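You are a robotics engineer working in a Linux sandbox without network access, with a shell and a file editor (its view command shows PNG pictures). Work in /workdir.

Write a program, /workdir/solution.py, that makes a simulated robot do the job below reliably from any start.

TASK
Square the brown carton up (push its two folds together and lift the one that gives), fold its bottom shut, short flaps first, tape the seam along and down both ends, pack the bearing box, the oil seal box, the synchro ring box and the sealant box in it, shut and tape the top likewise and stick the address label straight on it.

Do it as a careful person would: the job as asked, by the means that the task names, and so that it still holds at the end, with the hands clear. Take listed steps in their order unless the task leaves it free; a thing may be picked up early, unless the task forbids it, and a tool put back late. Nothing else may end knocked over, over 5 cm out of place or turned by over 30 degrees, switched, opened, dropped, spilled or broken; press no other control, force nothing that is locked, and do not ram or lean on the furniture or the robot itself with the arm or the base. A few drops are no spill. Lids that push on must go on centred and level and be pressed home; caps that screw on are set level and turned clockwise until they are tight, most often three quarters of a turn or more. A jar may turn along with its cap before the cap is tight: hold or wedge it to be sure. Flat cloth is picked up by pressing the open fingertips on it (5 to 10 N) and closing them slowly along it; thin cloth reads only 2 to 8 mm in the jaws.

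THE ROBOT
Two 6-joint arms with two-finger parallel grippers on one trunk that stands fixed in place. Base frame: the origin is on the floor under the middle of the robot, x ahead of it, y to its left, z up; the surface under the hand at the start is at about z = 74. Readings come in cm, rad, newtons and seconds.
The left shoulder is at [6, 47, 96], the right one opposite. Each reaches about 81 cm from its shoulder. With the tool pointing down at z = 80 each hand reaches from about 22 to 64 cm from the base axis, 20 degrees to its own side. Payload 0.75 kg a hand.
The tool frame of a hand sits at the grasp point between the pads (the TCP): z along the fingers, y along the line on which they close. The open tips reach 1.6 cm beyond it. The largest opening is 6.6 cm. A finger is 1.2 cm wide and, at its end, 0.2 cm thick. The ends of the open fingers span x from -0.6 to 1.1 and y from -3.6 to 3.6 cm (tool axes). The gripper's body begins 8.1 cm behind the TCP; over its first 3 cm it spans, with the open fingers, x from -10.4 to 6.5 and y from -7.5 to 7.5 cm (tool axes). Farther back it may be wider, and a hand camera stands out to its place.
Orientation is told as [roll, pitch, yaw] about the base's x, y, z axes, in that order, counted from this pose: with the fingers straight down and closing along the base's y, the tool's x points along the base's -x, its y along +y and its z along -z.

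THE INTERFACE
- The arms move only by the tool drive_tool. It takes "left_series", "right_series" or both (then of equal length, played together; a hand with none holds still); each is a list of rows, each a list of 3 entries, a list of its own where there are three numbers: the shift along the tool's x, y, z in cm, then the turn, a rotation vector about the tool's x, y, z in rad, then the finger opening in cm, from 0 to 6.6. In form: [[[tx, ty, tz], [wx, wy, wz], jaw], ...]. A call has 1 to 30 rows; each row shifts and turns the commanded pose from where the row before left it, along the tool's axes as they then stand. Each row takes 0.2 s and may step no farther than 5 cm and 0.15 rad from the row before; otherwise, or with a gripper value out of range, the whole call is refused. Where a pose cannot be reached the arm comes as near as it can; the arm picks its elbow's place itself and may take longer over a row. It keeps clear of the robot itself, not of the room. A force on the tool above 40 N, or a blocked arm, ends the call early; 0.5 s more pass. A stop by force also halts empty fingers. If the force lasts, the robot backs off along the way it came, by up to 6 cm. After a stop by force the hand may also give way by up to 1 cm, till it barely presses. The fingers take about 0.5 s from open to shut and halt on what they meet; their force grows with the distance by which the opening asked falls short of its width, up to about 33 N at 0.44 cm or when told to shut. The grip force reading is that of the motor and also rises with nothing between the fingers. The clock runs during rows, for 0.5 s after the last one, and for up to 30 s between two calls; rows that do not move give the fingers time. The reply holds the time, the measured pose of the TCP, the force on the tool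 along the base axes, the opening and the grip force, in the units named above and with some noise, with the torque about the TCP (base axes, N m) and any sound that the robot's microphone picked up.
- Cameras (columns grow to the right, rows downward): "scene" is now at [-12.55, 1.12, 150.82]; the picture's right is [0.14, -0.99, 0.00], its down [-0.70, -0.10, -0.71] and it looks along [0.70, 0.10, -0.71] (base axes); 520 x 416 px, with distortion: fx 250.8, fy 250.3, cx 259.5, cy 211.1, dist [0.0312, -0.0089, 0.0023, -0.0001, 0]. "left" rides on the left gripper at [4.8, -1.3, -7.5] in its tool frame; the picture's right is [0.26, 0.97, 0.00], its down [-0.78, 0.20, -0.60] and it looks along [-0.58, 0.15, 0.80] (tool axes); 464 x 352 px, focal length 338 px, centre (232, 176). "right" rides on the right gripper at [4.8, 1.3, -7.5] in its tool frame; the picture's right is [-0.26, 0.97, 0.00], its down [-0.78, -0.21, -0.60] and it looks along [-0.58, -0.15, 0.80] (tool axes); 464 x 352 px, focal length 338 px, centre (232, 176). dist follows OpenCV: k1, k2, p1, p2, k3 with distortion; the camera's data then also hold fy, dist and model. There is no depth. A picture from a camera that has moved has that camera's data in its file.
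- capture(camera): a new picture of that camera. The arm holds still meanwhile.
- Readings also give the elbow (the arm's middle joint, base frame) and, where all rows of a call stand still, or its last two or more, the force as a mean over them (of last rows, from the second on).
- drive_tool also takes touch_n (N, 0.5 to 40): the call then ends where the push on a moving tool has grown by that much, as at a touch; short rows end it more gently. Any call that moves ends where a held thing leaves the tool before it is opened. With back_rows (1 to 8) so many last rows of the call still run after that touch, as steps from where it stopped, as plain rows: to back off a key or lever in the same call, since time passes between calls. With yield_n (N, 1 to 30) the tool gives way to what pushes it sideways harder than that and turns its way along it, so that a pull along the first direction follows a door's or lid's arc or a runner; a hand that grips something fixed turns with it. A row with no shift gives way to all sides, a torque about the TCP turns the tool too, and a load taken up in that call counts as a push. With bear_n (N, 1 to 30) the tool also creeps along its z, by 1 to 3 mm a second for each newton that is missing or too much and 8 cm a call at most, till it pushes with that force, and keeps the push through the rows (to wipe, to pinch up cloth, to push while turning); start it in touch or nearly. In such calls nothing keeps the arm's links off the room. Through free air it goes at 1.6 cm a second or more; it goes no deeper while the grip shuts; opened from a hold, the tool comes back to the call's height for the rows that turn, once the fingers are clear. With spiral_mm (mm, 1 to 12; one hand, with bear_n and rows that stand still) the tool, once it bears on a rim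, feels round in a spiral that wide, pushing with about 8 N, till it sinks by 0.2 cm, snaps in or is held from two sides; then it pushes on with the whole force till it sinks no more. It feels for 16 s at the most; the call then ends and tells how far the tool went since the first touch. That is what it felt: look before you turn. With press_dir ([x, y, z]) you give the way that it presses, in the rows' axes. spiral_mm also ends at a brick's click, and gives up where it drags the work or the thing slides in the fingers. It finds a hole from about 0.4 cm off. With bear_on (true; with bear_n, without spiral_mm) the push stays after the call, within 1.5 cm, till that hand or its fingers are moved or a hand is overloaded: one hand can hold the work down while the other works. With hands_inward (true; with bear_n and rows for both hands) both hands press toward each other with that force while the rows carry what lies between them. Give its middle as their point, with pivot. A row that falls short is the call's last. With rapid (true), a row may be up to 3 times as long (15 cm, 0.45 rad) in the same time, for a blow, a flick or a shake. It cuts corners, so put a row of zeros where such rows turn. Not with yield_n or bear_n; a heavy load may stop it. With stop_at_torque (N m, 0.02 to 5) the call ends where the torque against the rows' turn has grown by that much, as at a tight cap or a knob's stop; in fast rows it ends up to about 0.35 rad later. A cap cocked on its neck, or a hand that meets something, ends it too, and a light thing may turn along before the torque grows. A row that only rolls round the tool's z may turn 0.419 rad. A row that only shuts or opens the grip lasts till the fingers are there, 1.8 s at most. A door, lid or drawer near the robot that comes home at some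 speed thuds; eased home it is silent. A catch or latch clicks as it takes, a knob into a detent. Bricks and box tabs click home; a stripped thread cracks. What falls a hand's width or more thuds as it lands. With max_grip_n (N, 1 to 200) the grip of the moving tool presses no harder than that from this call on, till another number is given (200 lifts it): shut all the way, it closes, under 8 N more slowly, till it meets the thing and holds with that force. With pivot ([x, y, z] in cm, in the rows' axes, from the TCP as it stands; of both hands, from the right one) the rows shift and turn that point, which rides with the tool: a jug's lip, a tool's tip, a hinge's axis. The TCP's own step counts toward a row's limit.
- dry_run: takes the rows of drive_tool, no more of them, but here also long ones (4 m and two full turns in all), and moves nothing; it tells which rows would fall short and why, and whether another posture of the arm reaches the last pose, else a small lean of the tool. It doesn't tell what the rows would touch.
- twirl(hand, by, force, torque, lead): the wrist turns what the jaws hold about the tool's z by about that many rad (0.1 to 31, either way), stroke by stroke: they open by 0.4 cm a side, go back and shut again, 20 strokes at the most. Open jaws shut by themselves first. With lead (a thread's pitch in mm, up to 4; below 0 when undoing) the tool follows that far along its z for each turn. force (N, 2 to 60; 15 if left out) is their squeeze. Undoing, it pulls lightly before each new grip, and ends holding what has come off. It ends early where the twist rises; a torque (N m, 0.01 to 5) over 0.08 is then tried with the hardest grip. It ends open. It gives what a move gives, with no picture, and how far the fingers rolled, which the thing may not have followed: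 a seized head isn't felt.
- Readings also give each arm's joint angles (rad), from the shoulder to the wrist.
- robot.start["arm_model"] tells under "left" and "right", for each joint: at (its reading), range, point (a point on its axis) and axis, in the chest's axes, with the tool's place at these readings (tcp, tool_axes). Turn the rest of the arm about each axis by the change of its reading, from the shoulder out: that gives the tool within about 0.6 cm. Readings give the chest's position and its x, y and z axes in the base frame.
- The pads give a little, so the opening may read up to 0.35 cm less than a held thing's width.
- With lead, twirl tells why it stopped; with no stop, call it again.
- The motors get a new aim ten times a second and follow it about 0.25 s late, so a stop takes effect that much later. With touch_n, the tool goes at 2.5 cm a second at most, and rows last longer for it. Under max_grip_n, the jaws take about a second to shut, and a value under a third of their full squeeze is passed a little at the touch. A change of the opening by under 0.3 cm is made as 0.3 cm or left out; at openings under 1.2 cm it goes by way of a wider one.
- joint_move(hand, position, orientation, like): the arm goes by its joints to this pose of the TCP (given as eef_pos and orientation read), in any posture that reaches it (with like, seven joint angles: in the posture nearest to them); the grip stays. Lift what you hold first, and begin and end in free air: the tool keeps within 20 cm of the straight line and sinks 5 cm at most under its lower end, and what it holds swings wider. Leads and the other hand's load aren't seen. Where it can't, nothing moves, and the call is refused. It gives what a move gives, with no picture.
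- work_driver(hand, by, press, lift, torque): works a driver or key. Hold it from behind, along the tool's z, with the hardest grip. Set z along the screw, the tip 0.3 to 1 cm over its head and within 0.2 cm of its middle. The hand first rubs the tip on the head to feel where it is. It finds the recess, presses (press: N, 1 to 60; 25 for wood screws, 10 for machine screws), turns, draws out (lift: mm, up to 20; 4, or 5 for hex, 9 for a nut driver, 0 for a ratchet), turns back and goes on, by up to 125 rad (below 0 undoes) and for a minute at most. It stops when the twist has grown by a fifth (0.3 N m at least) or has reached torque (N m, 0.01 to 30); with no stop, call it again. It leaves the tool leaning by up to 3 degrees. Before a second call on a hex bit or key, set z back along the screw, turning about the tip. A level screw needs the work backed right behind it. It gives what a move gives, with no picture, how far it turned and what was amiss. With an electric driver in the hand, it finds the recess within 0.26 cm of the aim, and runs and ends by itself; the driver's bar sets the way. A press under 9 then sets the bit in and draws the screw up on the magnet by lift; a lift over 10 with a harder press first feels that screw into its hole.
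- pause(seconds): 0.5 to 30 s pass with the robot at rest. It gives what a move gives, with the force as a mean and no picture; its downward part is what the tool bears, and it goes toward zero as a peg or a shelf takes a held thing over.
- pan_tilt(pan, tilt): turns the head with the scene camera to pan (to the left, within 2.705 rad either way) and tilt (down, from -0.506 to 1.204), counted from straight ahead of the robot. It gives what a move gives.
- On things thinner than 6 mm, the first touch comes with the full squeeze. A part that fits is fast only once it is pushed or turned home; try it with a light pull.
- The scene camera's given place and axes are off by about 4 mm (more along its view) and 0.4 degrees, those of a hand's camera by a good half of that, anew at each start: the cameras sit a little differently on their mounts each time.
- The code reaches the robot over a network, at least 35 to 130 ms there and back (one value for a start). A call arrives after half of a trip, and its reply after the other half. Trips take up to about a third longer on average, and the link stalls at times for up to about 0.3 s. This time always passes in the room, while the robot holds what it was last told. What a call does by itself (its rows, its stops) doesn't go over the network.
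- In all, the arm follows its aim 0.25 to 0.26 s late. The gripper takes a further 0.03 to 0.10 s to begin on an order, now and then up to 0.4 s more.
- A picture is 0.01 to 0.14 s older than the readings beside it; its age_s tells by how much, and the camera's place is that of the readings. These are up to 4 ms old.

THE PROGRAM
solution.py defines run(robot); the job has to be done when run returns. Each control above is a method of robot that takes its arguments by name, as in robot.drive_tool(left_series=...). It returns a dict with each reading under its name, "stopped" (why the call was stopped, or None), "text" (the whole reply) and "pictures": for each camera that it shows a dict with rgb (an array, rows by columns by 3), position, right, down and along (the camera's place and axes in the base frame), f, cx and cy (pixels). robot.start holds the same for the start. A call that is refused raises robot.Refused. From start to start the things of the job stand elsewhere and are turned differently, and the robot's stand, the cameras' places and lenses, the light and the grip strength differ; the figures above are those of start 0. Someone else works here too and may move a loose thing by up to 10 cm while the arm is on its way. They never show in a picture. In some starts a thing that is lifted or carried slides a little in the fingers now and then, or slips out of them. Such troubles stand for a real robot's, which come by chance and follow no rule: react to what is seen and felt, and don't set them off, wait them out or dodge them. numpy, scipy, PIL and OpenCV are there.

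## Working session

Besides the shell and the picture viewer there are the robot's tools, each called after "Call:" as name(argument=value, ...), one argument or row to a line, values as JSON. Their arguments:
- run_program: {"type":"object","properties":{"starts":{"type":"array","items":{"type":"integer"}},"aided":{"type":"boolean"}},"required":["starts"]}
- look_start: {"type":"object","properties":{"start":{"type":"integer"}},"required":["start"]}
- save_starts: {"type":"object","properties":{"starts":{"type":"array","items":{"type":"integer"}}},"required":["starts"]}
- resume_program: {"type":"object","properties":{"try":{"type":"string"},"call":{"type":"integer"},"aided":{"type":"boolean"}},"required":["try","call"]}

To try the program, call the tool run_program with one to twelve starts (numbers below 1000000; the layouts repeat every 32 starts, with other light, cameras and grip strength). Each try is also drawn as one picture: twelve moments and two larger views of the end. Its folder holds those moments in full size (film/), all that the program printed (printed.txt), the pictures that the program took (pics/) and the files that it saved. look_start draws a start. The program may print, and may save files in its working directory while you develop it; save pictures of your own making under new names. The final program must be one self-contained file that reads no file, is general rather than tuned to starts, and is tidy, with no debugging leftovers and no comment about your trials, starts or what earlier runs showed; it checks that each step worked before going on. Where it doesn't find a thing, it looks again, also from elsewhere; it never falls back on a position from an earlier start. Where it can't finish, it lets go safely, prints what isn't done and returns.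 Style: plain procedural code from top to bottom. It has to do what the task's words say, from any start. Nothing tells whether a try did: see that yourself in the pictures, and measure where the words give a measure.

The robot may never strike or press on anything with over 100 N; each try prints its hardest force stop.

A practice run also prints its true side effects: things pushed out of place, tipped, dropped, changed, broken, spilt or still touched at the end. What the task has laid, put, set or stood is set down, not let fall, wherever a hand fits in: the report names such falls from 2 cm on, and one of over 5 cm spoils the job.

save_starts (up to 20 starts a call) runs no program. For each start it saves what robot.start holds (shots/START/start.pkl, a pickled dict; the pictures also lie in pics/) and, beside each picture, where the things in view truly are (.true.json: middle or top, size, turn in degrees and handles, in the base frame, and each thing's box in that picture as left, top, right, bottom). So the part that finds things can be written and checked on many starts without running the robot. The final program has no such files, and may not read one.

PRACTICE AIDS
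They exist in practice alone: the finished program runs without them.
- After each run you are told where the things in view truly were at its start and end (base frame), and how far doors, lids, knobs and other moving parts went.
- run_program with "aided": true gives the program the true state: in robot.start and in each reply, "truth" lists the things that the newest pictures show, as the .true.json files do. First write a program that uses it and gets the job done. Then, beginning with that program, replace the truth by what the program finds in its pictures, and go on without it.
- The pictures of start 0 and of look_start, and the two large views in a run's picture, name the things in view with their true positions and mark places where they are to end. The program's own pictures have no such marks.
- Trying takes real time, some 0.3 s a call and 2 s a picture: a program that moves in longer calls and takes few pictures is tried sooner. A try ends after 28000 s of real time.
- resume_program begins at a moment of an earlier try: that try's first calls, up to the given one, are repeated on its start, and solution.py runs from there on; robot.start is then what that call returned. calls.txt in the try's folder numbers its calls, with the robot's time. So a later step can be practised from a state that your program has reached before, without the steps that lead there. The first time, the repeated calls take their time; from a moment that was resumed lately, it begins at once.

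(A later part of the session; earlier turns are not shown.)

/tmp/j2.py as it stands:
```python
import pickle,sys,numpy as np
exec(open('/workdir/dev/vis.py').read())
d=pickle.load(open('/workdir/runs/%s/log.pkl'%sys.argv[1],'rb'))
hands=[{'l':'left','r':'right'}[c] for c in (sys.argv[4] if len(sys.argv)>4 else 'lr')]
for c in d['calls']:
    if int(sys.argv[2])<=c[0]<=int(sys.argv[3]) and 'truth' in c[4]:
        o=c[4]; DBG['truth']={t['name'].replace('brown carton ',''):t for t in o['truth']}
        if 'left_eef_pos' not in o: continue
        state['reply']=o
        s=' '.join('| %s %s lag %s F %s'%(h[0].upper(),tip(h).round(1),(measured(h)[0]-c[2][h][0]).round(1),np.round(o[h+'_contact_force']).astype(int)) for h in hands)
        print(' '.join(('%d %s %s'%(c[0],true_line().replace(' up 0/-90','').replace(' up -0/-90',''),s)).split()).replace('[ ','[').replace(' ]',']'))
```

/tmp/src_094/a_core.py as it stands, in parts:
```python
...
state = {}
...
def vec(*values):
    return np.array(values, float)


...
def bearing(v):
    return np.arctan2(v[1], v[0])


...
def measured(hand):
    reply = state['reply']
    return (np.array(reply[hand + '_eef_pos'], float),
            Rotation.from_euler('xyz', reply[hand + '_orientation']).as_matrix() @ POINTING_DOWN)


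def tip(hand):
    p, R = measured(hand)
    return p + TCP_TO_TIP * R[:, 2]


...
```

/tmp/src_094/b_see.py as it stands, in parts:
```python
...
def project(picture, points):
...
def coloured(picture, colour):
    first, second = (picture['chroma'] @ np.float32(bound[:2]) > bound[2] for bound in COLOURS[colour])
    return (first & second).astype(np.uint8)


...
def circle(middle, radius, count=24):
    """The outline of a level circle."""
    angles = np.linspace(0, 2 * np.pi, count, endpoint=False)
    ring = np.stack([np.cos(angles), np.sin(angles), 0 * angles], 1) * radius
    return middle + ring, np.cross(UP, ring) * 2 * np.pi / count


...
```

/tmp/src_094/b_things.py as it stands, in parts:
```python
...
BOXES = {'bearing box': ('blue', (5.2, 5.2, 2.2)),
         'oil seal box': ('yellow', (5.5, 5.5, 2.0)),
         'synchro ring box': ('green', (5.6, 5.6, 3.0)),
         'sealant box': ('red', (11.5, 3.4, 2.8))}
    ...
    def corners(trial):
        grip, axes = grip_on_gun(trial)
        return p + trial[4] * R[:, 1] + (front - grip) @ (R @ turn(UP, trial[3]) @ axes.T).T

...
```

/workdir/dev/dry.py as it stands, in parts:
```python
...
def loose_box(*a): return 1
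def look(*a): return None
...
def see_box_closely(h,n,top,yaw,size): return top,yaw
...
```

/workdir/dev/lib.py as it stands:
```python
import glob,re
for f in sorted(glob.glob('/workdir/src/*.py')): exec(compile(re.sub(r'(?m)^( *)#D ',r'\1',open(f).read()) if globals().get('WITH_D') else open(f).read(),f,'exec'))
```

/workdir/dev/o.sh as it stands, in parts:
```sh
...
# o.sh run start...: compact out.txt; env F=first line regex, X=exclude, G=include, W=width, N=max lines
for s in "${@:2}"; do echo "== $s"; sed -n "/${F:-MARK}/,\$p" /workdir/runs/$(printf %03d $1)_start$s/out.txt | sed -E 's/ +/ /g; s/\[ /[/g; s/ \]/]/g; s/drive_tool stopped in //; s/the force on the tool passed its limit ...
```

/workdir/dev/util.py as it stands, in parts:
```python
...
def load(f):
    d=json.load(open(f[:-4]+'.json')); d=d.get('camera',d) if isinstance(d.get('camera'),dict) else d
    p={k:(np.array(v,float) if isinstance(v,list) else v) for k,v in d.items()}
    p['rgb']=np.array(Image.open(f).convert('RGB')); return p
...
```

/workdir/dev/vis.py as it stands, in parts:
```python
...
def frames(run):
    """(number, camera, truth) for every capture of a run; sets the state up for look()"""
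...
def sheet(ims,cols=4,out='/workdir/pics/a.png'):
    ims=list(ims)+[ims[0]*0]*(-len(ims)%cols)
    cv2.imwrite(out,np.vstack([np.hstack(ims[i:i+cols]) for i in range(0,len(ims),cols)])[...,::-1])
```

```bash
cd /workdir && for a in "37 325 336" "50 314 322" "60 314 324" "44 299 308" "55 466 475"; do set -- $a; echo "== $1"; python3 /tmp/j2.py 094_start$1 $2 $3 | sed -E 's/ [bflr][BT]-?[0-9]+//g; s/ th [0-9]+//' | cut -c1-200; done
```

```text
== 37
325 c [39.2 -9.7 86.6] yaw 175 | L [35.9 -1.3 87.7] lag [-0.3 0.4 -0.8] F [-6 5 4] | R [35.1 -18.2 87.9] lag [-0.2 -0.2 -0.3] F [-3 -2 3]
326 c [41.9 -10.1 86.6] yaw 174 | L [38.8 -1.4 87.6] lag [3.9 3.6 -1.1] F [-9 37 10] | R [37.6 -18.4 87.9] lag [2.6 -3.7 -0.3] F [-6 -34 9]
327 c [40.6 -9.8 89.2] yaw 178 up 0/-85 | L [36.9 -1.6 89.5] lag [4. 3.3 -3.3] F [7 19 -11] | R [36.7 -18.1 91.3] lag [3.5 -3.6 -1.] F [8 -24 -6]
328 c [40. -10. 92.3] yaw 177 up 10/-79 | L [36.6 -1.7 95.5] lag [4.3 3.2 -3.] F [0 0 2] | R [36.5 -18.4 95.9] lag [4.3 -3.9 -0.9] F [-1 -2 0]
329 c [36.9 -10.3 89.5] yaw 158 up 13/-75 | L [37.6 -1.2 96.9] lag [5.2 3.2 -1.7] F [10 14 -5] | R [31.9 -15.6 95.7] lag [0.1 -0.7 -1.] F [-2 -15 -7]
330 c [39.2 -8.7 90.3] yaw 177 up 52/-38 | L [41.7 -0.9 97.1] lag [5.4 4.1 -0.8] F [-6 25 0] | R [41.1 -17.5 97.8] lag [1.9 -2.5 0.8] F [-7 -21 8]
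331 c [39. -9.4 89.8] yaw -15 up 83/7 | L [45. -1.6 93.7] lag [4.1 3.7 -1.4] F [-11 24 0] | R [45.9 -18.5 94.1] lag [2.4 -3.3 0.4] F [-6 -19 7]
332 c [39.1 -9.1 86.] yaw -15 up 83/7 | L [45.7 -1.7 89.8] lag [4.1 3.7 -1.5] F [-8 21 0] | R [45.5 -18.5 90.2] lag [2.6 -3.3 0.6] F [-6 -17 9]
333 c [38.7 -8. 86.3] yaw -15 up 71/19 | L [46.5 -1.7 88.9] lag [4.6 3.7 -0.3] F [-6 18 5] | R [45. -18.3 88.] lag [2.4 -3.1 0.8] F [-4 -17 8]
334 c [38.7 -7.6 86.3] yaw -20 up 63/27 | L [46.7 -1.6 88.2] lag [5.1 3.8 0.6] F [2 16 6] | R [44.9 -18.2 86.8] lag [2.3 -3.1 0.6] F [-4 -20 8]
335 c [37.1 -7.8 86.2] yaw -18 up 61/29 | L [45. -1.6 86.8] lag [1.3 0.9 -1.1] F [10 -4 -4] | R [43.8 -18.4 86.4] lag [0.1 -0.2 -1.2] F [7 -1 -9]
336 c [31.9 -5.6 85.3] yaw -99 up 90/-0 | L [44.7 1.3 88.7] lag [0. -0.1 -1.4] F [10 -7 -6] | R [44.4 -22.1 89.4] lag [0.1 0.2 -0.8] F [8 2 -7]
== 50
314 c [39.9 -14.4 86.6] yaw -176 | L [35.5 -6.5 87.6] lag [-0.1 0.5 -0.9] F [-4 9 5] | R [37. -23.5 87.7] lag [-0.3 -0.4 -0.4] F [-6 -3 4]
315 c [41.9 -15.2 86.6] yaw -175 | L [37.3 -7.2 87.4] lag [2.8 3.1 -1.3] F [3 -5 -3] | R [39. -24.4 87.7] lag [2.6 -4.4 -0.6] F [2 0 0]
316 c [42. -15.3 86.7] yaw -176 up -0/-89 | L [37.5 -7.2 87.4] lag [3. 2.7 -1.4] F [-5 30 -1] | R [38.8 -24.2 87.8] lag [2.4 -3.9 -0.5] F [5 -30 -5]
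317 c [42.1 -15.4 86.7] yaw -176 | L [37.6 -7.2 87.4] lag [4.2 3.2 -5.7] F [2 -1 0] | R [38.9 -24.4 87.8] lag [3.6 -4.3 -4.5] F [-1 0 1]
318 c [41.4 -15.3 90.1] yaw -174 up 0/-84 | L [36.6 -7.5 90.] lag [3.4 2.5 -3.1] F [4 17 -12] | R [38.4 -24.1 92.1] lag [3.2 -3.7 -0.3] F [9 -24 -4]
319 c [41.3 -15.4 92.5] yaw -175 up 4/-85 | L [36.5 -7.6 93.4] lag [3.9 2.9 -5.1] F [0 0 3] | R [38.4 -24.4 94.8] lag [4.1 -4.3 -1.5] F [-4 -1 2]
320 c [40.6 -15.6 91.] yaw -175 up 19/-71 | L [36.2 -7.6 95.] lag [3.6 2.4 -3.5] F [-1 20 -11] | R [38.1 -24.4 96.1] lag [3.8 -3.9 -0.2] F [11 -24 -2]
321 c [40.5 -15.7 91.] yaw -175 up 20/-70 | L [36.2 -7.7 94.9] lag [-1.1 2.4 -4.1] F [2 -1 -1] | R [38.1 -24.5 96.1] lag [-0.5 -4.8 -0.1] F [-1 -1 0]
322 c [38.8 -15.5 86.6] yaw -175 | L [36.9 -9.6 99.4] lag [-0.2 0.1 0.1] F [-6 6 2] | R [38.5 -20.6 96.5] lag [0.2 -0.4 0.3] F [-7 -4 6]
== 60
314 c [44. -16.9 86.6] yaw -175 | L [39.5 -8.5 87.7] lag [-0.3 0.4 -1.] F [-6 7 4] | R [41.3 -25.2 87.7] lag [-0.4 -0.1 -0.4] F [-2 -1 3]
315 c [46. -17.9 86.6] yaw -175 | L [41.5 -9.6 87.7] lag [2.7 2.7 -1.2] F [-13 35 9] | R [43.4 -26.1 87.7] lag [2.5 -4.3 -0.6] F [11 -25 -2]
316 c [44.3 -18.1 88.4] yaw -175 up -0/-71 | L [39.9 -10. 87.] lag [2.4 2.4 -6.] F [11 0 -22] | R [41.7 -25.3 91.8] lag [2.2 -3.3 -0.6] F [8 -16 -1]
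317 c [43.6 -18. 88.5] yaw -174 up -0/-63 | L [39.1 -10.2 86.2] lag [1.7 2.2 -14.1] F [1 -2 -1] | R [41.1 -24.5 93.5] lag [1.8 -2.5 -3.1] F [-4 0 3]
318 c [44.6 -18. 95.5] yaw -177 up -1/-80 | L [40.3 -9.7 98.1] lag [2.9 2.2 -2.4] F [-5 20 -7] | R [41.9 -26. 95.6] lag [2.5 -3.6 -0.9] F [4 -17 -6]
319 c [45.2 -18.4 93.9] yaw -175 up 43/-47 | L [42.8 -9.9 99.1] lag [2.9 2.2 0.] F [-13 26 3] | R [44.6 -26.2 96.4] lag [2.7 -4.5 -0.3] F [-4 -17 0]
320 c [44.2 -19.1 90.8] yaw 162 up 87/-3 | L [45. -10.1 96.9] lag [2.3 1.7 2.] F [-11 22 10] | R [46.8 -26.3 93.2] lag [2.3 -4.9 -1.2] F [-6 -17 -5]
321 c [45.7 -18.6 86.4] yaw 90 up 81/-0 | L [48.1 -8.4 91.2] lag [5. 3.4 2.4] F [-8 23 12] | R [47. -26.3 89.9] lag [2.2 -4.9 -1.] F [-7 -19 -2]
322 c [44.6 -18.4 85.5] yaw 101 up 89/-0 | L [46.1 -9.4 88.2] lag [4.9 2.6 2.6] F [1 15 11] | R [47. -25.8 88.] lag [2.1 -4.4 -0.7] F [-6 -16 0]
323 c [44.4 -18.5 85.3] yaw -82 up 90/-0 | L [45.4 -9.6 87.1] lag [4.7 2.5 2.6] F [-1 14 9] | R [47.2 -25.7 87.5] lag [2.1 -4.4 -0.2] F [-7 -16 5]
324 c [43. -17.6 85.3] yaw -76 up 90/-0 | L [42.9 -8.8 85.5] lag [0. 0. -1.1] F [10 -9 -8] | R [46.4 -24.7 87.4] lag [0.3 -0.4 -0.8] F [9 0 -4]
== 44
299 c [40.3 -9.1 86.6] yaw -178 | L [36.4 -0.7 87.8] lag [-0.4 0.3 -0.7] F [-4 4 3] | R [37. -17.5 87.8] lag [-0.4 -0.2 -0.4] F [-6 -2 3]
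300 c [42.3 -9.4 86.6] yaw 177 | L [38.9 -1.4 87.8] lag [3.3 3. -0.8] F [-7 27 8] | R [38.2 -16.7 87.8] lag [1.5 -2.7 -0.5] F [-8 -24 7]
301 c [41.8 -9.2 89.5] yaw 178 up -0/-88 | L [38.3 -1.3 90.3] lag [4.2 3.1 -2.4] F [8 12 -6] | R [37.8 -16.6 90.9] lag [1.8 -2.5 -1.5] F [6 -17 -9]
302 c [41.2 -8.9 94.6] yaw -180 | L [37.4 -1.4 95.7] lag [4.6 3. -2.1] F [5 18 -4] | R [37.4 -16.6 95.6] lag [1.9 -2.5 -1.6] F [4 -19 -8]
303 c [43.4 -8.1 93.9] yaw -177 up 44/-46 | L [41.3 -0.9 96.5] lag [4.3 3.5 -1.6] F [-3 20 1] | R [40.9 -15.9 96.8] lag [0.9 -1.9 -0.6] F [-12 -17 4]
304 c [45.5 -8.9 91.] yaw -98 up 89/-0 | L [44.2 -1.4 93.2] lag [2.7 2.8 -2.5] F [-10 19 -2] | R [47. -16.4 94.8] lag [1.7 -2.7 -0.] F [-7 -12 8]
305 c [46. -8.6 87.] yaw -86 up 84/-0 | L [45.5 -1.1 89.8] lag [2.8 3. -2.4] F [-9 18 -1] | R [46.8 -16.8 90.2] lag [1.9 -3. -0.] F [-7 -15 8]
306 c [45.9 -8.5 85.7] yaw -88 up 87/-0 | L [45.9 -1.2 88.2] lag [2.8 3. -1.8] F [-7 15 3] | R [46.3 -16.4 87.9] lag [1.6 -2.6 0.1] F [-6 -11 9]
307 c [45.8 -8.7 85.3] yaw -86 up 90/0 | L [45.8 -1.3 87.5] lag [2.7 2.9 -1.5] F [-9 20 4] | R [46.4 -16.2 87.4] lag [1.6 -2.4 0.5] F [-8 -13 15]
308 c [45.1 -8.7 85.3] yaw -82 up 90/0 | L [44. -1.1 86.4] lag [-0.4 0. -2.4] F [9 -6 -8] | R [45.4 -16.7 86.5] lag [-0.2 0.1 -1.2] F [7 2 -6]
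== 55
466 c [42.7 -16.5 86.6] yaw -169 | L [37.4 -8.6 87.7] lag [-0.4 0.3 -1.] F [-4 6 4] | R [40.5 -25.2 87.6] lag [-0.5 -0.3 -0.5] F [-4 -1 1]
467 c [44.7 -17.6 86.6] yaw -174 | L [40.1 -10. 87.7] lag [3. 2.4 -1.1] F [-10 30 10] | R [41.9 -25.5 87.6] lag [1.9 -3.8 -0.8] F [10 -23 -6]
468 c [43.9 -17.9 89.3] yaw -174 up -0/-81 | L [39.3 -10.1 89.] lag [3.7 2.6 -3.9] F [6 10 -10] | R [41.1 -25.5 91.5] lag [2. -3.6 -1.1] F [2 -18 -5]
469 c [43.2 -17.6 94.8] yaw -172 up 0/-88 | L [38.4 -10.5 96.2] lag [3.9 2.4 -2.8] F [4 15 -6] | R [40.7 -25.5 95.5] lag [1.9 -3.6 -1.5] F [6 -21 -7]
470 c [44. -16.9 94.2] yaw -169 up 45/-45 | L [41.2 -9.7 96.7] lag [3.5 2.6 -2.1] F [-7 21 1] | R [43.7 -24.6 96.7] lag [1.4 -3.3 -0.6] F [-8 -15 3]
471 c [44.9 -17.2 92.] yaw -49 up 89/0 | L [43.3 -9.5 94.] lag [1.9 2.1 -2.3] F [-10 20 1] | R [47.8 -24.1 94.4] lag [1.7 -3.5 -0.4] F [-6 -12 6]
472 c [45.4 -17. 87.8] yaw -38 up 88/1 | L [44.5 -9.3 89.9] lag [2. 2.1 -2.3] F [-11 20 3] | R [47.7 -24.1 90.2] lag [1.7 -3.4 -0.2] F [-5 -13 5]
473 c [45.5 -16.9 85.5] yaw -49 up 88/1 | L [44.8 -9.2 87.6] lag [1.9 2.1 -2.4] F [-10 21 3] | R [47.6 -24.1 87.9] lag [1.6 -3.5 -0.1] F [-6 -12 8]
474 c [45.7 -16.8 85.4] yaw -77 up 89/0 | L [45.2 -9.1 87.5] lag [2.2 2.2 -1.8] F [-11 22 6] | R [47.7 -24.1 87.4] lag [1.7 -3.4 0.3] F [-5 -14 10]
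475 c [44.8 -16. 85.3] yaw -85 up 89/-0 | L [43.1 -8.1 86.2] lag [-0.4 0.1 -2.7] F [9 -8 -8] | R [46.7 -23.4 86.9] lag [-0.2 0.1 -0.9] F [5 2 -1]
```

```bash
cd /workdir && for s in 41 63 33 52 55; do echo "== $s"; sed -n '/MARK 8/,/MARK 12/p' runs/094_start$s/out.txt | sed -E 's/ +/ /g; s/\[ /[/g; s/ \]/]/g; s/\. / /g; s/ [bflr][BT]-?[0-9]+//g; s/ th 90//; s/drive_tool stopped in //; s/\(the readings.*//; s/; the commanded.*//; s/([0-9]\.[0-9])[0-9]+/\1/g; s/array//g; s/Not done.*//' | grep -B3 -E "Once more|Stopped" | grep -v "^--" | cut -c1-200; done
```

```text
== 41
MARK 9 packing the oil seal box call 463 t 571 cpu 35
oil seal box [33.0 1.8 76.9] (5.5, 5.5, 2.0) right ease 0.0
pick oil seal box right top [33.0 1.8 76.9] close None true ([42.8, 15.2, 75.9], 173.0, 0)
Once more, as the oil seal box has been moved
oil seal box [33.0 1.9 76.9] (5.5, 5.5, 2.0) right ease 0.0
pick oil seal box right top [33.0 1.9 76.9] close None true ([42.8, 15.2, 75.9], 173.0, 0)
Once more, as the oil seal box has been moved
oil seal box [33.0 1.8 76.9] (5.5, 5.5, 2.0) right ease 0.0
pick oil seal box right top [33.0 1.8 76.9] close None true ([42.8, 15.2, 75.9], 173.0, 0)
Once more, as the oil seal box has been moved
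oil seal box [33.0 1.8 76.9] (5.5, 5.5, 2.0) right ease 0.0
pick oil seal box right top [33.0 1.8 76.9] close None true ([42.8, 15.2, 75.9], 173.0, 0)
Stopped, as the oil seal box has been moved 
== 63
#479 STOP row 2 (left hand): the force on the tool passed its limit at 45 N 
#481 STOP row 4 (left hand): the force on the tool passed its limit at 50 N 
gap 0.0 ([35.1, 24.8, 76.4], 78.0, 0)
Once more, as the synchro ring box is not well in the hand
sealant box [36.1 15.1 77.7] (11.5, 3.4, 2.8) right ease -0.3
relay [32 -2.5 76.8] 0.0 0
pick sealant box left top [36.1 15.1 77.7] close (([1.3 , -5.0, 0.0]), 0.0) true ([35.8, 15.0, 76.3], 175.0, 0)
Once more, as the sealant box has been moved
sealant box [36.0 15.1 77.7] (11.5, 3.4, 2.8) right ease -0.3
relay [32 -2.5 76.8] 0.0 0
pick sealant box left top [36.0 15.1 77.7] close (([1.5, -5.0, 0.0]), 1.0) true ([35.8, 15.0, 76.3], 175.0, 0)
Once more, as the sealant box has been moved
sealant box [36.1 15.1 77.7] (11.5, 3.4, 2.8) right ease -0.3
relay [32 -2.5 76.8] 0.0 0
pick sealant box left top [36.1 15.1 77.7] close (([1.3, -5.0, 0.0]), 0.0) true ([35.8, 15.0, 76.3], 175.0, 0)
Once more, as the sealant box has been moved
sealant box [36.1 15.1 77.7] (11.5, 3.4, 2.8) right ease -0.3
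relay [32 -2.5 76.8] 0.0 0
pick sealant box left top [36.1 15.1 77.7] close (([1.4, -5.0, 0.0]), 1.0) true ([35.8, 15.0, 76.3], 175.0, 0)
Stopped, as the sealant box has been moved 
== 33
bearing box [42.0 18.5 77.1] (5.2, 5.2, 2.2) right ease -0.3
relay [32 -2 76.2] 0.0 0
pick bearing box left top [42.0 18.5 77.1] close (([-1.4 , 7.5, 0.1]), 3.0) true ([41.4, 25.4, 76.0], -2.0, 0)
Once more, as the bearing box has been moved
pick bearing box right top [32.3 -2.4 76.2] close (([-0.4, 1.3, -0.5]), -0.0) true ([32.2, -2.3, 75.1], 42.0, 0)
gap 5.1 ([32.2, -2.2, 75.1], 42.0, 0)
#412 STOP row 3 (right hand): the held thing left the tool
Once more, as the bearing box is not well in the hand
synchro ring box [32.3 -2.1 77.] (5.6, 5.6, 3.0) right ease 0.2
pick synchro ring box right top [32.3 -2.1 77.] close (([-0.2, 0.8, -0.1]), -1.0) true ([32.3, -2.3, 75.5], -48.0, 0)
gap 0.0 ([33.3, -1.3, 75.5], -46.0, 0)
Once more, as the synchro ring box is not well in the hand
== 52
sealant box [45.7 21.6 77.7] (11.5, 3.4, 2.8) right ease -0.3
relay [32 -3 76.8] 0.0 0
pick sealant box left top [45.7 21.6 77.7] close (([2.4, -4.3, 0.0]), -5.0) true ([45.8, 21.3, 76.3], 1.0, 0)
Once more, as the sealant box has been moved
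== 55
oil seal box [35.3 8.8 76.9] (5.5, 5.5, 2.0) right ease -0.3
relay [32 -12.5 76.] 0.0 0.4
pick oil seal box left top [35.3 8.8 76.9] close None true ([51.3, 5.4, 75.9], 109.0, 0)
Once more, as the oil seal box has been moved
```

```bash
cd /workdir && cat dev/vis.py | head -60; sed -n '/MARK 8/,/MARK 12/p' runs/094_start63/out.txt | sed -E 's/ +/ /g; s/([0-9]\.[0-9])[0-9]+/\1/g; s/array//g' | grep -A6 "^synchro" | cut -c1-170 | head -20; sed -n '/MARK 8/,/MARK 12/p' runs/094_start33/out.txt | sed -E 's/ +/ /g; s/([0-9]\.[0-9])[0-9]+/\1/g; s/array//g' | grep -B8 -A4 "synchro ring box is not" | cut -c1-170; grep -c . runs/094_start41/calls.txt; ls runs/094_start41/pics | wc -l
```

```text
WITH_D=globals().get("WITH_D");exec(open("/workdir/dev/lib.py").read())
import json,time,sys
sys.path.insert(0,'/workdir/dev'); from layouts import things, flatpose
class Still:
    def __init__(s,pics): s.pics=pics
    def capture(s,camera): return {'pictures':s.pics}
    def pan_tilt(s,**k): return state['reply']
def shot(s):
    d=pickle.load(open('/workdir/shots/%d/start.pkl'%s,'rb')); r=Still(d['pictures']); r.start=d; begin(r); return things(s)
LOGS={}
def frames(run):
    """(number, camera, truth) for every capture of a run; sets the state up for look()"""
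    d=glob.glob('/workdir/runs/%s'%(run if run.endswith('/') else run+'*'))[0]; D=pickle.load(open(d+'/log.pkl','rb')); reply=None
    files=sorted(f for f in glob.glob(d+'/pics/*.png') if '/000_' not in f); caps=[c for c in D['calls'] if c[1]=='capture']
    k=0
    for n,name,aim,args,out,*_ in D["calls"]:
        if 'left_eef_pos' in out: reply=out
        if name=='capture':
            f=files[k]; k+=1; assert args['camera'] in f,(f,n)
            if reply is None: continue
            pic=json.load(open(f[:-3]+'json')); pic={a:np.array(b) if isinstance(b,list) else b for a,b in pic.items()}; pic['rgb']=cv2.imread(f)[...,::-1].copy()
            r=Still({args['camera']:pic}); r.start=reply; begin(r)
            if n in D['log']: state.update({a:b for a,b in D['log'][n].items() if a not in('reply',)})
            yield n,args['camera'],{t['name'].replace('brown carton ',''):t for t in out.get('truth',[])}
def draw(pic,pts,centre,h=60,size=400,text=''):
    u,v=project(pic,centre).astype(int); im=np.pad(pic['rgb'],((300,300),(300,300),(0,0)))[v+300-h:v+300+h,u+300-h:u+300+h]
    im=cv2.resize(im,(size,size),interpolation=cv2.INTER_CUBIC); k=size/2/h
    for p in (project(pic,pts).reshape(-1,2)-(u-h,v-h)+.5)*k: cv2.circle(im,(int(p[0]),int(p[1])),1,(0,255,255),-1)
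    cv2.putText(im,text,(3,14),0,.45,(255,0,255),1); return im
def sheet(ims,cols=4,out='/workdir/pics/a.png'):
    ims=list(ims)+[ims[0]*0]*(-len(ims)%cols)
    cv2.imwrite(out,np.vstack([np.hstack(ims[i:i+cols]) for i in range(0,len(ims),cols)])[...,::-1])
synchro ring box [36.6 24.6 77.9 ] (5.6, 5.6, 3.0) right ease -0.3
relay [32. -2.5 77. ] 0.0 0
pick synchro ring box left top [36.6 24.6 77.9 ] close (([ 0.1, -0.5, -0.6]), 1.0) true ([36.6, 24.6, 76.4], 80.0, 0)
#479 STOP drive_tool stopped in row 2 (left hand): the force on the tool passed its limit at 45 N (the readings are from after the 
#481 STOP drive_tool stopped in row 4 (left hand): the force on the tool passed its limit at 50 N (the readings are from after the 
gap 0.0 ([35.1, 24.8, 76.4], 78.0, 0)
Once more, as the synchro ring box is not well in the hand
synchro ring box [35.2 24.8 77.9 ] (5.6, 5.6, 3.0) right ease -0.3
relay [32. -2.5 77. ] 0.0 0
pick synchro ring box left top [35.2 24.8 77.9 ] close (([ 0.1, -0.5 , -0.6]), 0.0) true ([35.1, 24.8, 76.4], 78.0, 0)
gap 5.5 ([35.8, 24.6, 76.4], 78.0, 0)
down ([32.6, -1.7, 75.7], 134.0, 3)
synchro ring box [32.7 -1.6 77. ] (5.6, 5.6, 3.0) right ease 0.2
pick synchro ring box right top [32.7 -1.6 77. ] close (([-0.0, -0.5, -0.0]), -1.0) true ([32.6, -1.7, 75.5], 134.0, 0)
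gap 5.5 ([32.6, -1.7, 75.5], 134.0, 0)
#527 SAW [ 39.4 -22.2] yaw -0 share 0.4 | c [ 39.7 -22.3 79.3] yaw -0 up -0/90 th 90 bB90 bT-16 fB90 fT-28 rB90
#531 SAW [ 39.4 -22.2] yaw -1 share 0.5 | c [ 39.7 -22.3 79.3] yaw -0 up -0/90 th 90 bB90 bT-16 fB90 fT-28 rB90
down ([45.9, -22.2, 76.3], 178.0, 2)
in carton synchro ring box 14.2 ([45.9, -22.2, 76.2], 178.0, 0)
synchro ring box [44.2 32.1 77.9 ] (5.6, 5.6, 3.0) right ease -0.3
relay [32. -2.5 77. ] 0.0 0
pick synchro ring box left top [44.2 32.1 77.9 ] close (([-0.2, 0.1, -0.7]), 3.0) true ([44.2, 32.3, 76.4], -12.0, 0)
gap 5.5 ([44.1, 32.4, 76.4], -12.0, 0)
down ([32.4, -2.4, 75.5], -48.0, 1)
synchro ring box [32.3 -2.1 77. ] (5.6, 5.6, 3.0) right ease 0.2
pick synchro ring box right top [32.3 -2.1 77. ] close (([-0.2, 0.8, -0.1]), -1.0) true ([32.3, -2.3, 75.5], -48.0, 0)
gap 0.0 ([33.3, -1.3, 75.5], -46.0, 0)
Once more, as the synchro ring box is not well in the hand
synchro ring box [33.0 -1.8 77. ] (5.6, 5.6, 3.0) right ease 0.2
pick synchro ring box right top [33.0 -1.8 77. ] close (([-0.2, 0.8, -0.1]), -0.0) true ([33.0, -1.9, 75.5], -44.0, 0)
gap 5.5 ([33.0, -2.0, 75.5], -44.0, 0)
#557 SAW [ 38.1 -22.3] yaw -3 share 0.3 | c [ 38.4 -22.5 79.3] yaw -4 up -0/90 th 88 bB90 bT-16 fB90 fT-28 rB90
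503
146
```

```bash
cd /workdir && cat > /tmp/t12.py <<'E'
exec(open('/workdir/dev/vis.py').read())
ims=[]
def grab(run,want,cam,count=1,after=0):
    k=0
    for n,c,T in frames(run):
        if n>=after and c==cam:
            pic=look(c); im=pic['rgb']
            if c=='scene': im=cv2.resize(im[110:286,140:372],(464,352),interpolation=cv2.INTER_CUBIC)
            im=np.ascontiguousarray(im); cv2.putText(im,'%s %d'%(run,n),(3,14),0,.5,(255,0,255),1); ims.append(im); k+=1
            if k>=count: return
import re
def callof(run,pat):
    D=pickle.load(open('/workdir/runs/%slog.pkl'%run,'rb'))
    return [v for k,v in D['marks'].items() if k.startswith(pat)][0]
grab('094_start41/',0,'scene',1,callof('094_start41/','9 '))
grab('094_start41/',0,'right',1,callof('094_start41/','9 '))
grab('094_start63/',0,'left',1,callof('094_start63/','11 '))
grab('094_start52/',0,'left',1,callof('094_start52/','11 '))
grab('094_start55/',0,'scene',1,callof('094_start55/','9 '))
grab('094_start33/',0,'right',1,callof('094_start33/','10 '))
sheet(ims,3)
E
python3 /tmp/t12.py
```

```text
Traceback (most recent call last):
  File "/tmp/t12.py", line 19, in <module>
    grab('094_start55/',0,'scene',1,callof('094_start55/','9 '))
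    ~~~~^^^^^^^^^^^^^^^^^^^^^^^^^^^^^^^^^^^^^^^^^^^^^^^^^^^^^^^^
  File "/tmp/t12.py", line 5, in grab
    for n,c,T in frames(run):
                 ~~~~~~^^^^^
  File "<string>", line 19, in frames
AssertionError: ('/workdir/runs/094_start55//pics/1018_right.png', 100)
```

View /workdir/pics/a.png

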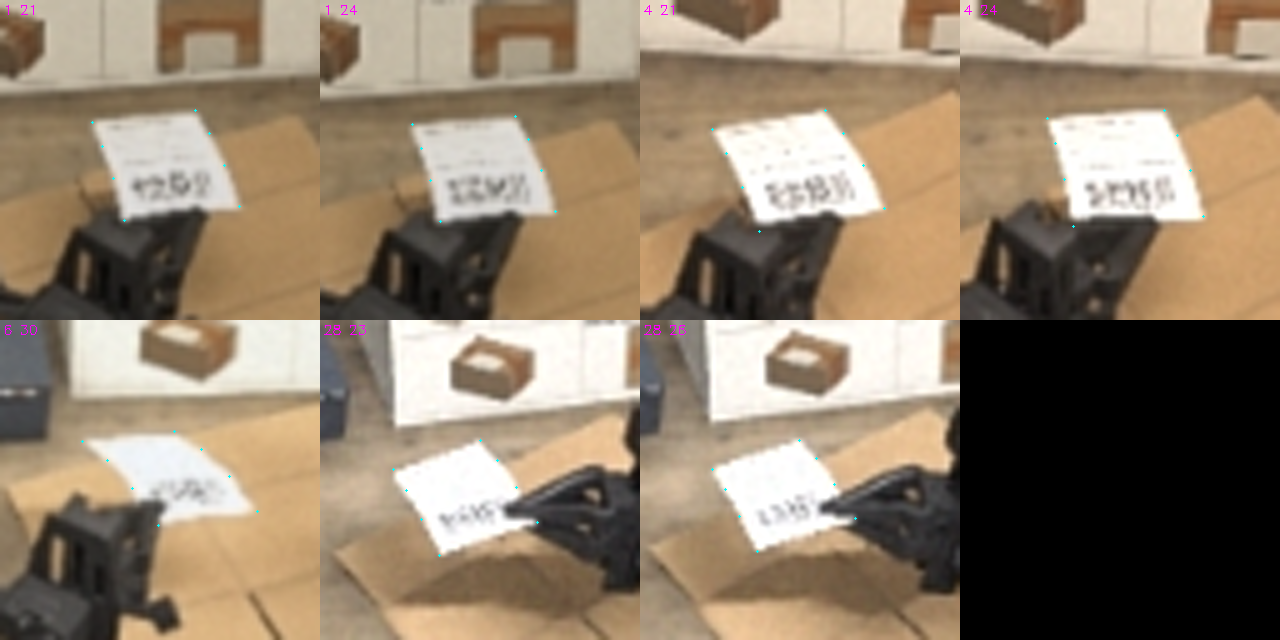

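```bash
cd /workdir && sed -i "s|files=sorted(f for f in glob.glob(d+'/pics/\*.png') if '/000_' not in f)|files=sorted((f for f in glob.glob(d+'/pics/*.png') if '/000_' not in f),key=lambda f:int(f.split('/')[-1].split('_')[0]))|" dev/vis.py && python3 /tmp/t12.py
```

```text
(no output)
```

View /workdir/pics/a.png

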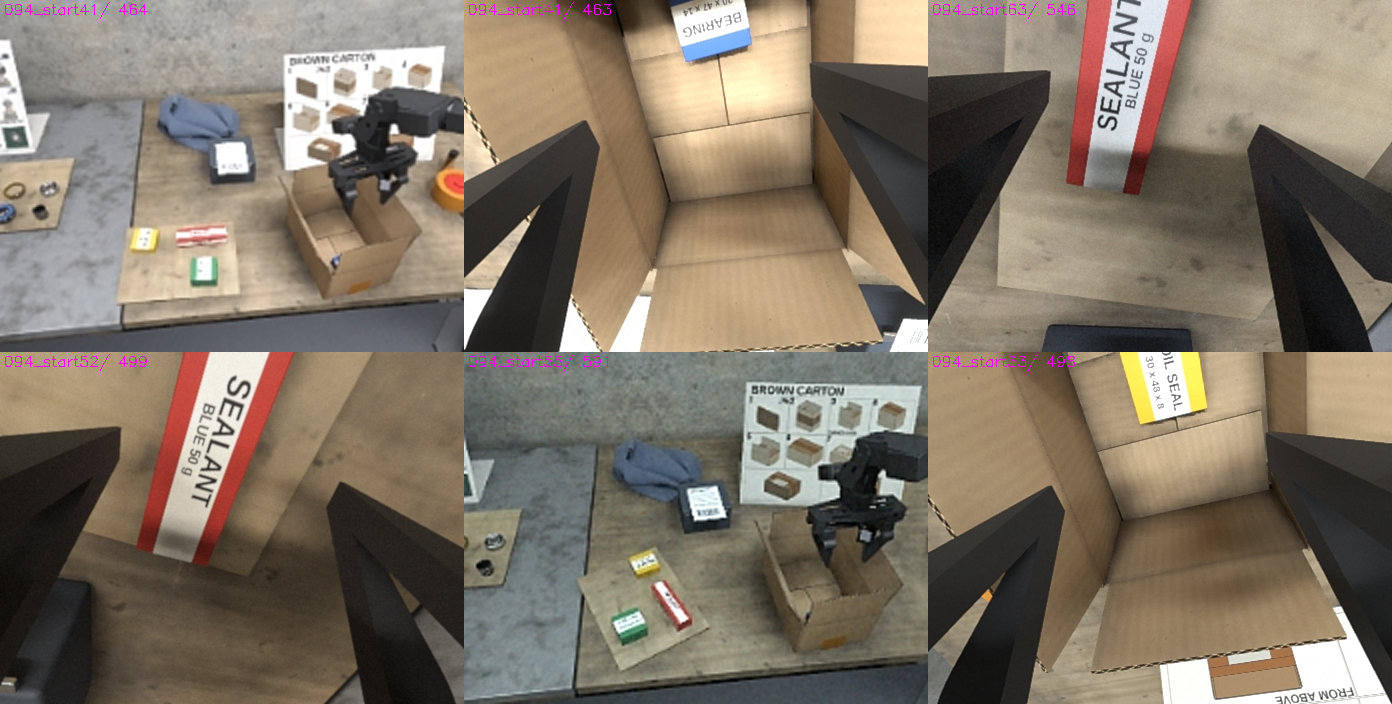

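```bash
cd /workdir && cat > /tmp/t13.py <<'E'
exec(open('/workdir/dev/vis.py').read())
DBGV=True
def callof(run,pat):
    D=pickle.load(open('/workdir/runs/%slog.pkl'%run,'rb'))
    return [v for k,v in D['marks'].items() if k.startswith(pat)][0]
ims=[]
for run in ('094_start41/','094_start55/'):
    a=callof(run,'9 '); k=0
    for n,c,T in frames(run):
        if n>a and c=='scene':
            pic=look(); print(n,loose_box(pic,'oil seal box'),T['oil seal box']['centre'],[(k,T[k]['centre']) for k in BOXES if k in T])
            m=coloured(pic,'yellow'); im=pic['rgb'].copy(); im[m>0]=(255,0,255)
            ims+=[cv2.resize(x[110:286,140:372],(696,528),interpolation=cv2.INTER_NEAREST) for x in (im,)]
            print(state['white balance'])
            break
sheet(ims,2)
E
cat dev/lib.py; sed -i '1s/^/WITH_D=True\n/' /tmp/t13.py; python3 /tmp/t13.py
```

```text
import glob,re
for f in sorted(glob.glob('/workdir/src/*.py')): exec(compile(re.sub(r'(?m)^( *)#D ',r'\1',open(f).read()) if globals().get('WITH_D') else open(f).read(),f,'exec'))
oil seal box [(0.69, array([33.,  2.]), 2.0), (0.62, array([43., 16.]), 2.0)]
464 (array([33.08,  1.87, 76.9 ]), -0.06900194154117417, (5.5, 5.5, 2.0)) [42.8, 15.2, 75.9] [('bearing box', [31.4, -29.7, 75.8]), ('oil seal box', [42.8, 15.2, 75.9]), ('synchro ring box', [32.8, 1.7, 76.4]), ('sealant box', [42.4, 1.9, 76.3])]
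[1.03 1.01 0.96]
oil seal box [(0.65, array([35.,  9.]), 2.0), (0.94, array([52.,  6.]), 2.0)]
591 (array([51.72,  5.59, 76.9 ]), 0.2922817262503224, (5.5, 5.5, 2.0)) [51.3, 5.4, 75.9] [('bearing box', [31.7, -30.6, 75.8]), ('oil seal box', [51.3, 5.4, 75.9]), ('synchro ring box', [34.9, 8.6, 76.4]), ('sealant box', [39.3, 0.1, 76.3])]
[1.09 0.98 0.94]
```

View /workdir/pics/a.png

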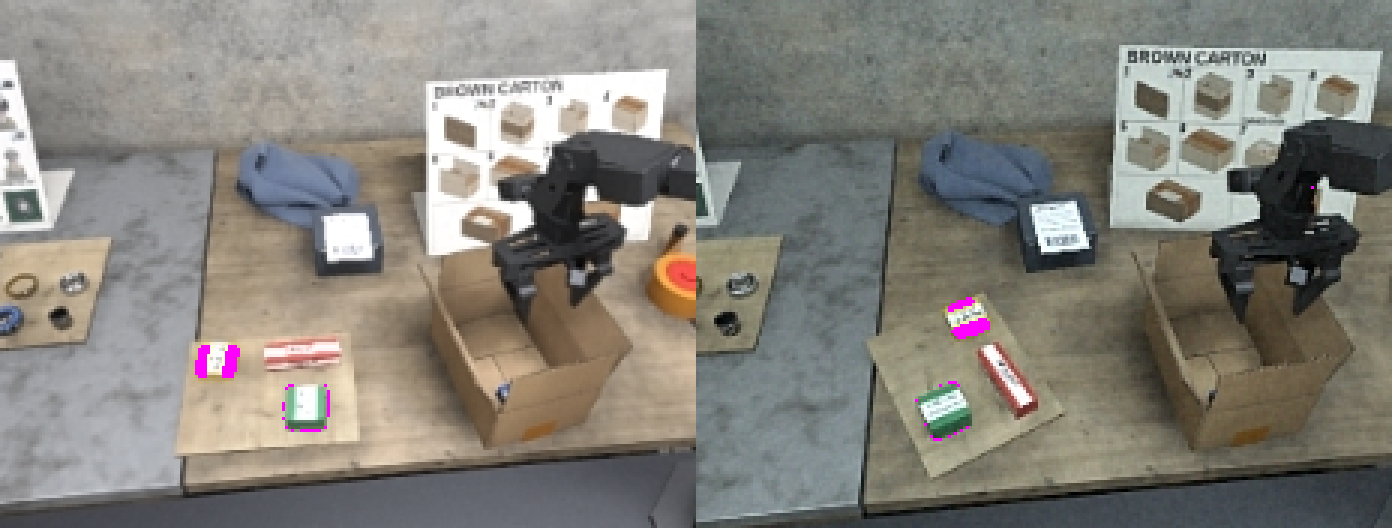

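```bash
cd /workdir && cat > /tmp/t14.py <<'E'
WITH_D=True
exec(open('/workdir/dev/vis.py').read())
import re
DBGV=False
ims=[]
_fs=fit_silhouette
def fit_silhouette(picture,rim,corners,guess,spread):
    p,miss=_fs(picture,rim,corners,guess,spread)
    im=picture['rgb'].copy()
    for q in rim: cv2.circle(im,(int(q[0]),int(q[1])),1,(0,255,255),-1)
    for par,col in((guess,(0,0,255)),(p,(255,0,255))):
        cv2.polylines(im,[cv2.convexHull(project(picture,corners(par)).astype(np.int32))],True,col,1)
    cv2.putText(im,'%s %.1f'%(tag,miss),(3,14),0,.5,(255,255,0),1); ims.append(im)
    return p,miss
for s in map(int,sys.argv[2:]):
    run='094_start%d/'%s
    picks=re.findall(r'pick (.*? box) (left|right) top \[(.*?)\] close',open('/workdir/runs/%sout.txt'%run).read())
    D=pickle.load(open('/workdir/runs/%slog.pkl'%run,'rb')); a=[v for k,v in D['marks'].items() if k.startswith('8 ')]
    if not a: continue
    b=([v for k,v in D['marks'].items() if k.startswith('12 ')]+[9999])[0]
    for n,c,T in frames(run):
        if a[0]<n<b and c!='scene' and tip(c)[2]<84 and picks:
            name,hand,top=picks.pop(0); top=np.array(top.split(),float); assert hand==c
            if sys.argv[1] not in name: continue
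            R=measured(c)[1]; yaw=bearing(R[:,0]); tag='%d %d'%(s,n)
            got=see_box_closely(c,name,top,yaw,BOXES[name][1])
            print(s,n,name,c,got and ((got[0]-top).round(1),np.degrees(got[1]-yaw).round()),'true',(vec(*T[name]['centre'])-top)[:2].round(1) if name in T else None)
sheet([cv2.resize(i,None,fx=.75,fy=.75) for i in ims[:16]],4)
E
python3 /tmp/t14.py sealant 63 52 32 33 34 38 44 55
```

```text
63 546 sealant box left (array([ 1.3, -5. ,  0.1]), 0.0) true [-0.4 -0.1]
63 555 sealant box left (array([ 1.5, -5. ,  0.1]), 1.0) true [-0.3 -0.1]
63 564 sealant box left (array([ 1.4, -5. ,  0.1]), 0.0) true [-0.4 -0.1]
63 573 sealant box left (array([ 1.4, -5. ,  0.1]), 0.0) true [-0.3 -0.1]
52 499 sealant box left (array([ 2.5, -4.4,  0.1]), -5.0) true [ 0.  -0.4]
52 508 sealant box left (array([ 2.5, -4.3,  0. ]), -5.0) true [ 0.  -0.4]
52 532 sealant box right (array([-0.3, -0.3, -0. ]), -3.0) true [-0.2 -0.3]
32 506 sealant box left (array([ 0.3, -1.1,  0.2]), 6.0) true [-0.4 -0.1]
32 530 sealant box right (array([-0.3, -0.1, -0. ]), -3.0) true [-0.4 -0.6]
33 576 sealant box left (array([-0.8, -0.3, -0.3]), 3.0) true [-0.5  0. ]
33 600 sealant box right (array([-0.4,  0.5,  0. ]), 1.0) true [-0.4 -0.3]
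34 498 sealant box left (array([-0.2, -0.7, -0.1]), -4.0) true [-0.7  0.3]
34 523 sealant box right (array([-0.5,  0.4,  0. ]), 4.0) true [-0.4 -0.5]
38 670 sealant box left (array([-0.1, -0.4,  0.1]), -3.0) true [-0.1 -0.2]
38 694 sealant box right (array([-0.6,  0.1, -0. ]), 1.0) true [-0.5 -0.5]
44 495 sealant box left (array([-0.4, -0.5,  0.1]), 0.0) true [-0.1 -0.1]
44 520 sealant box right (array([ 0.1, -1.6,  1. ]), -1.0) true [-0.2 -0.3]
55 688 sealant box right (array([ 0.1,  0.3, -0.1]), -0.0) true [-0.2  0.3]
```

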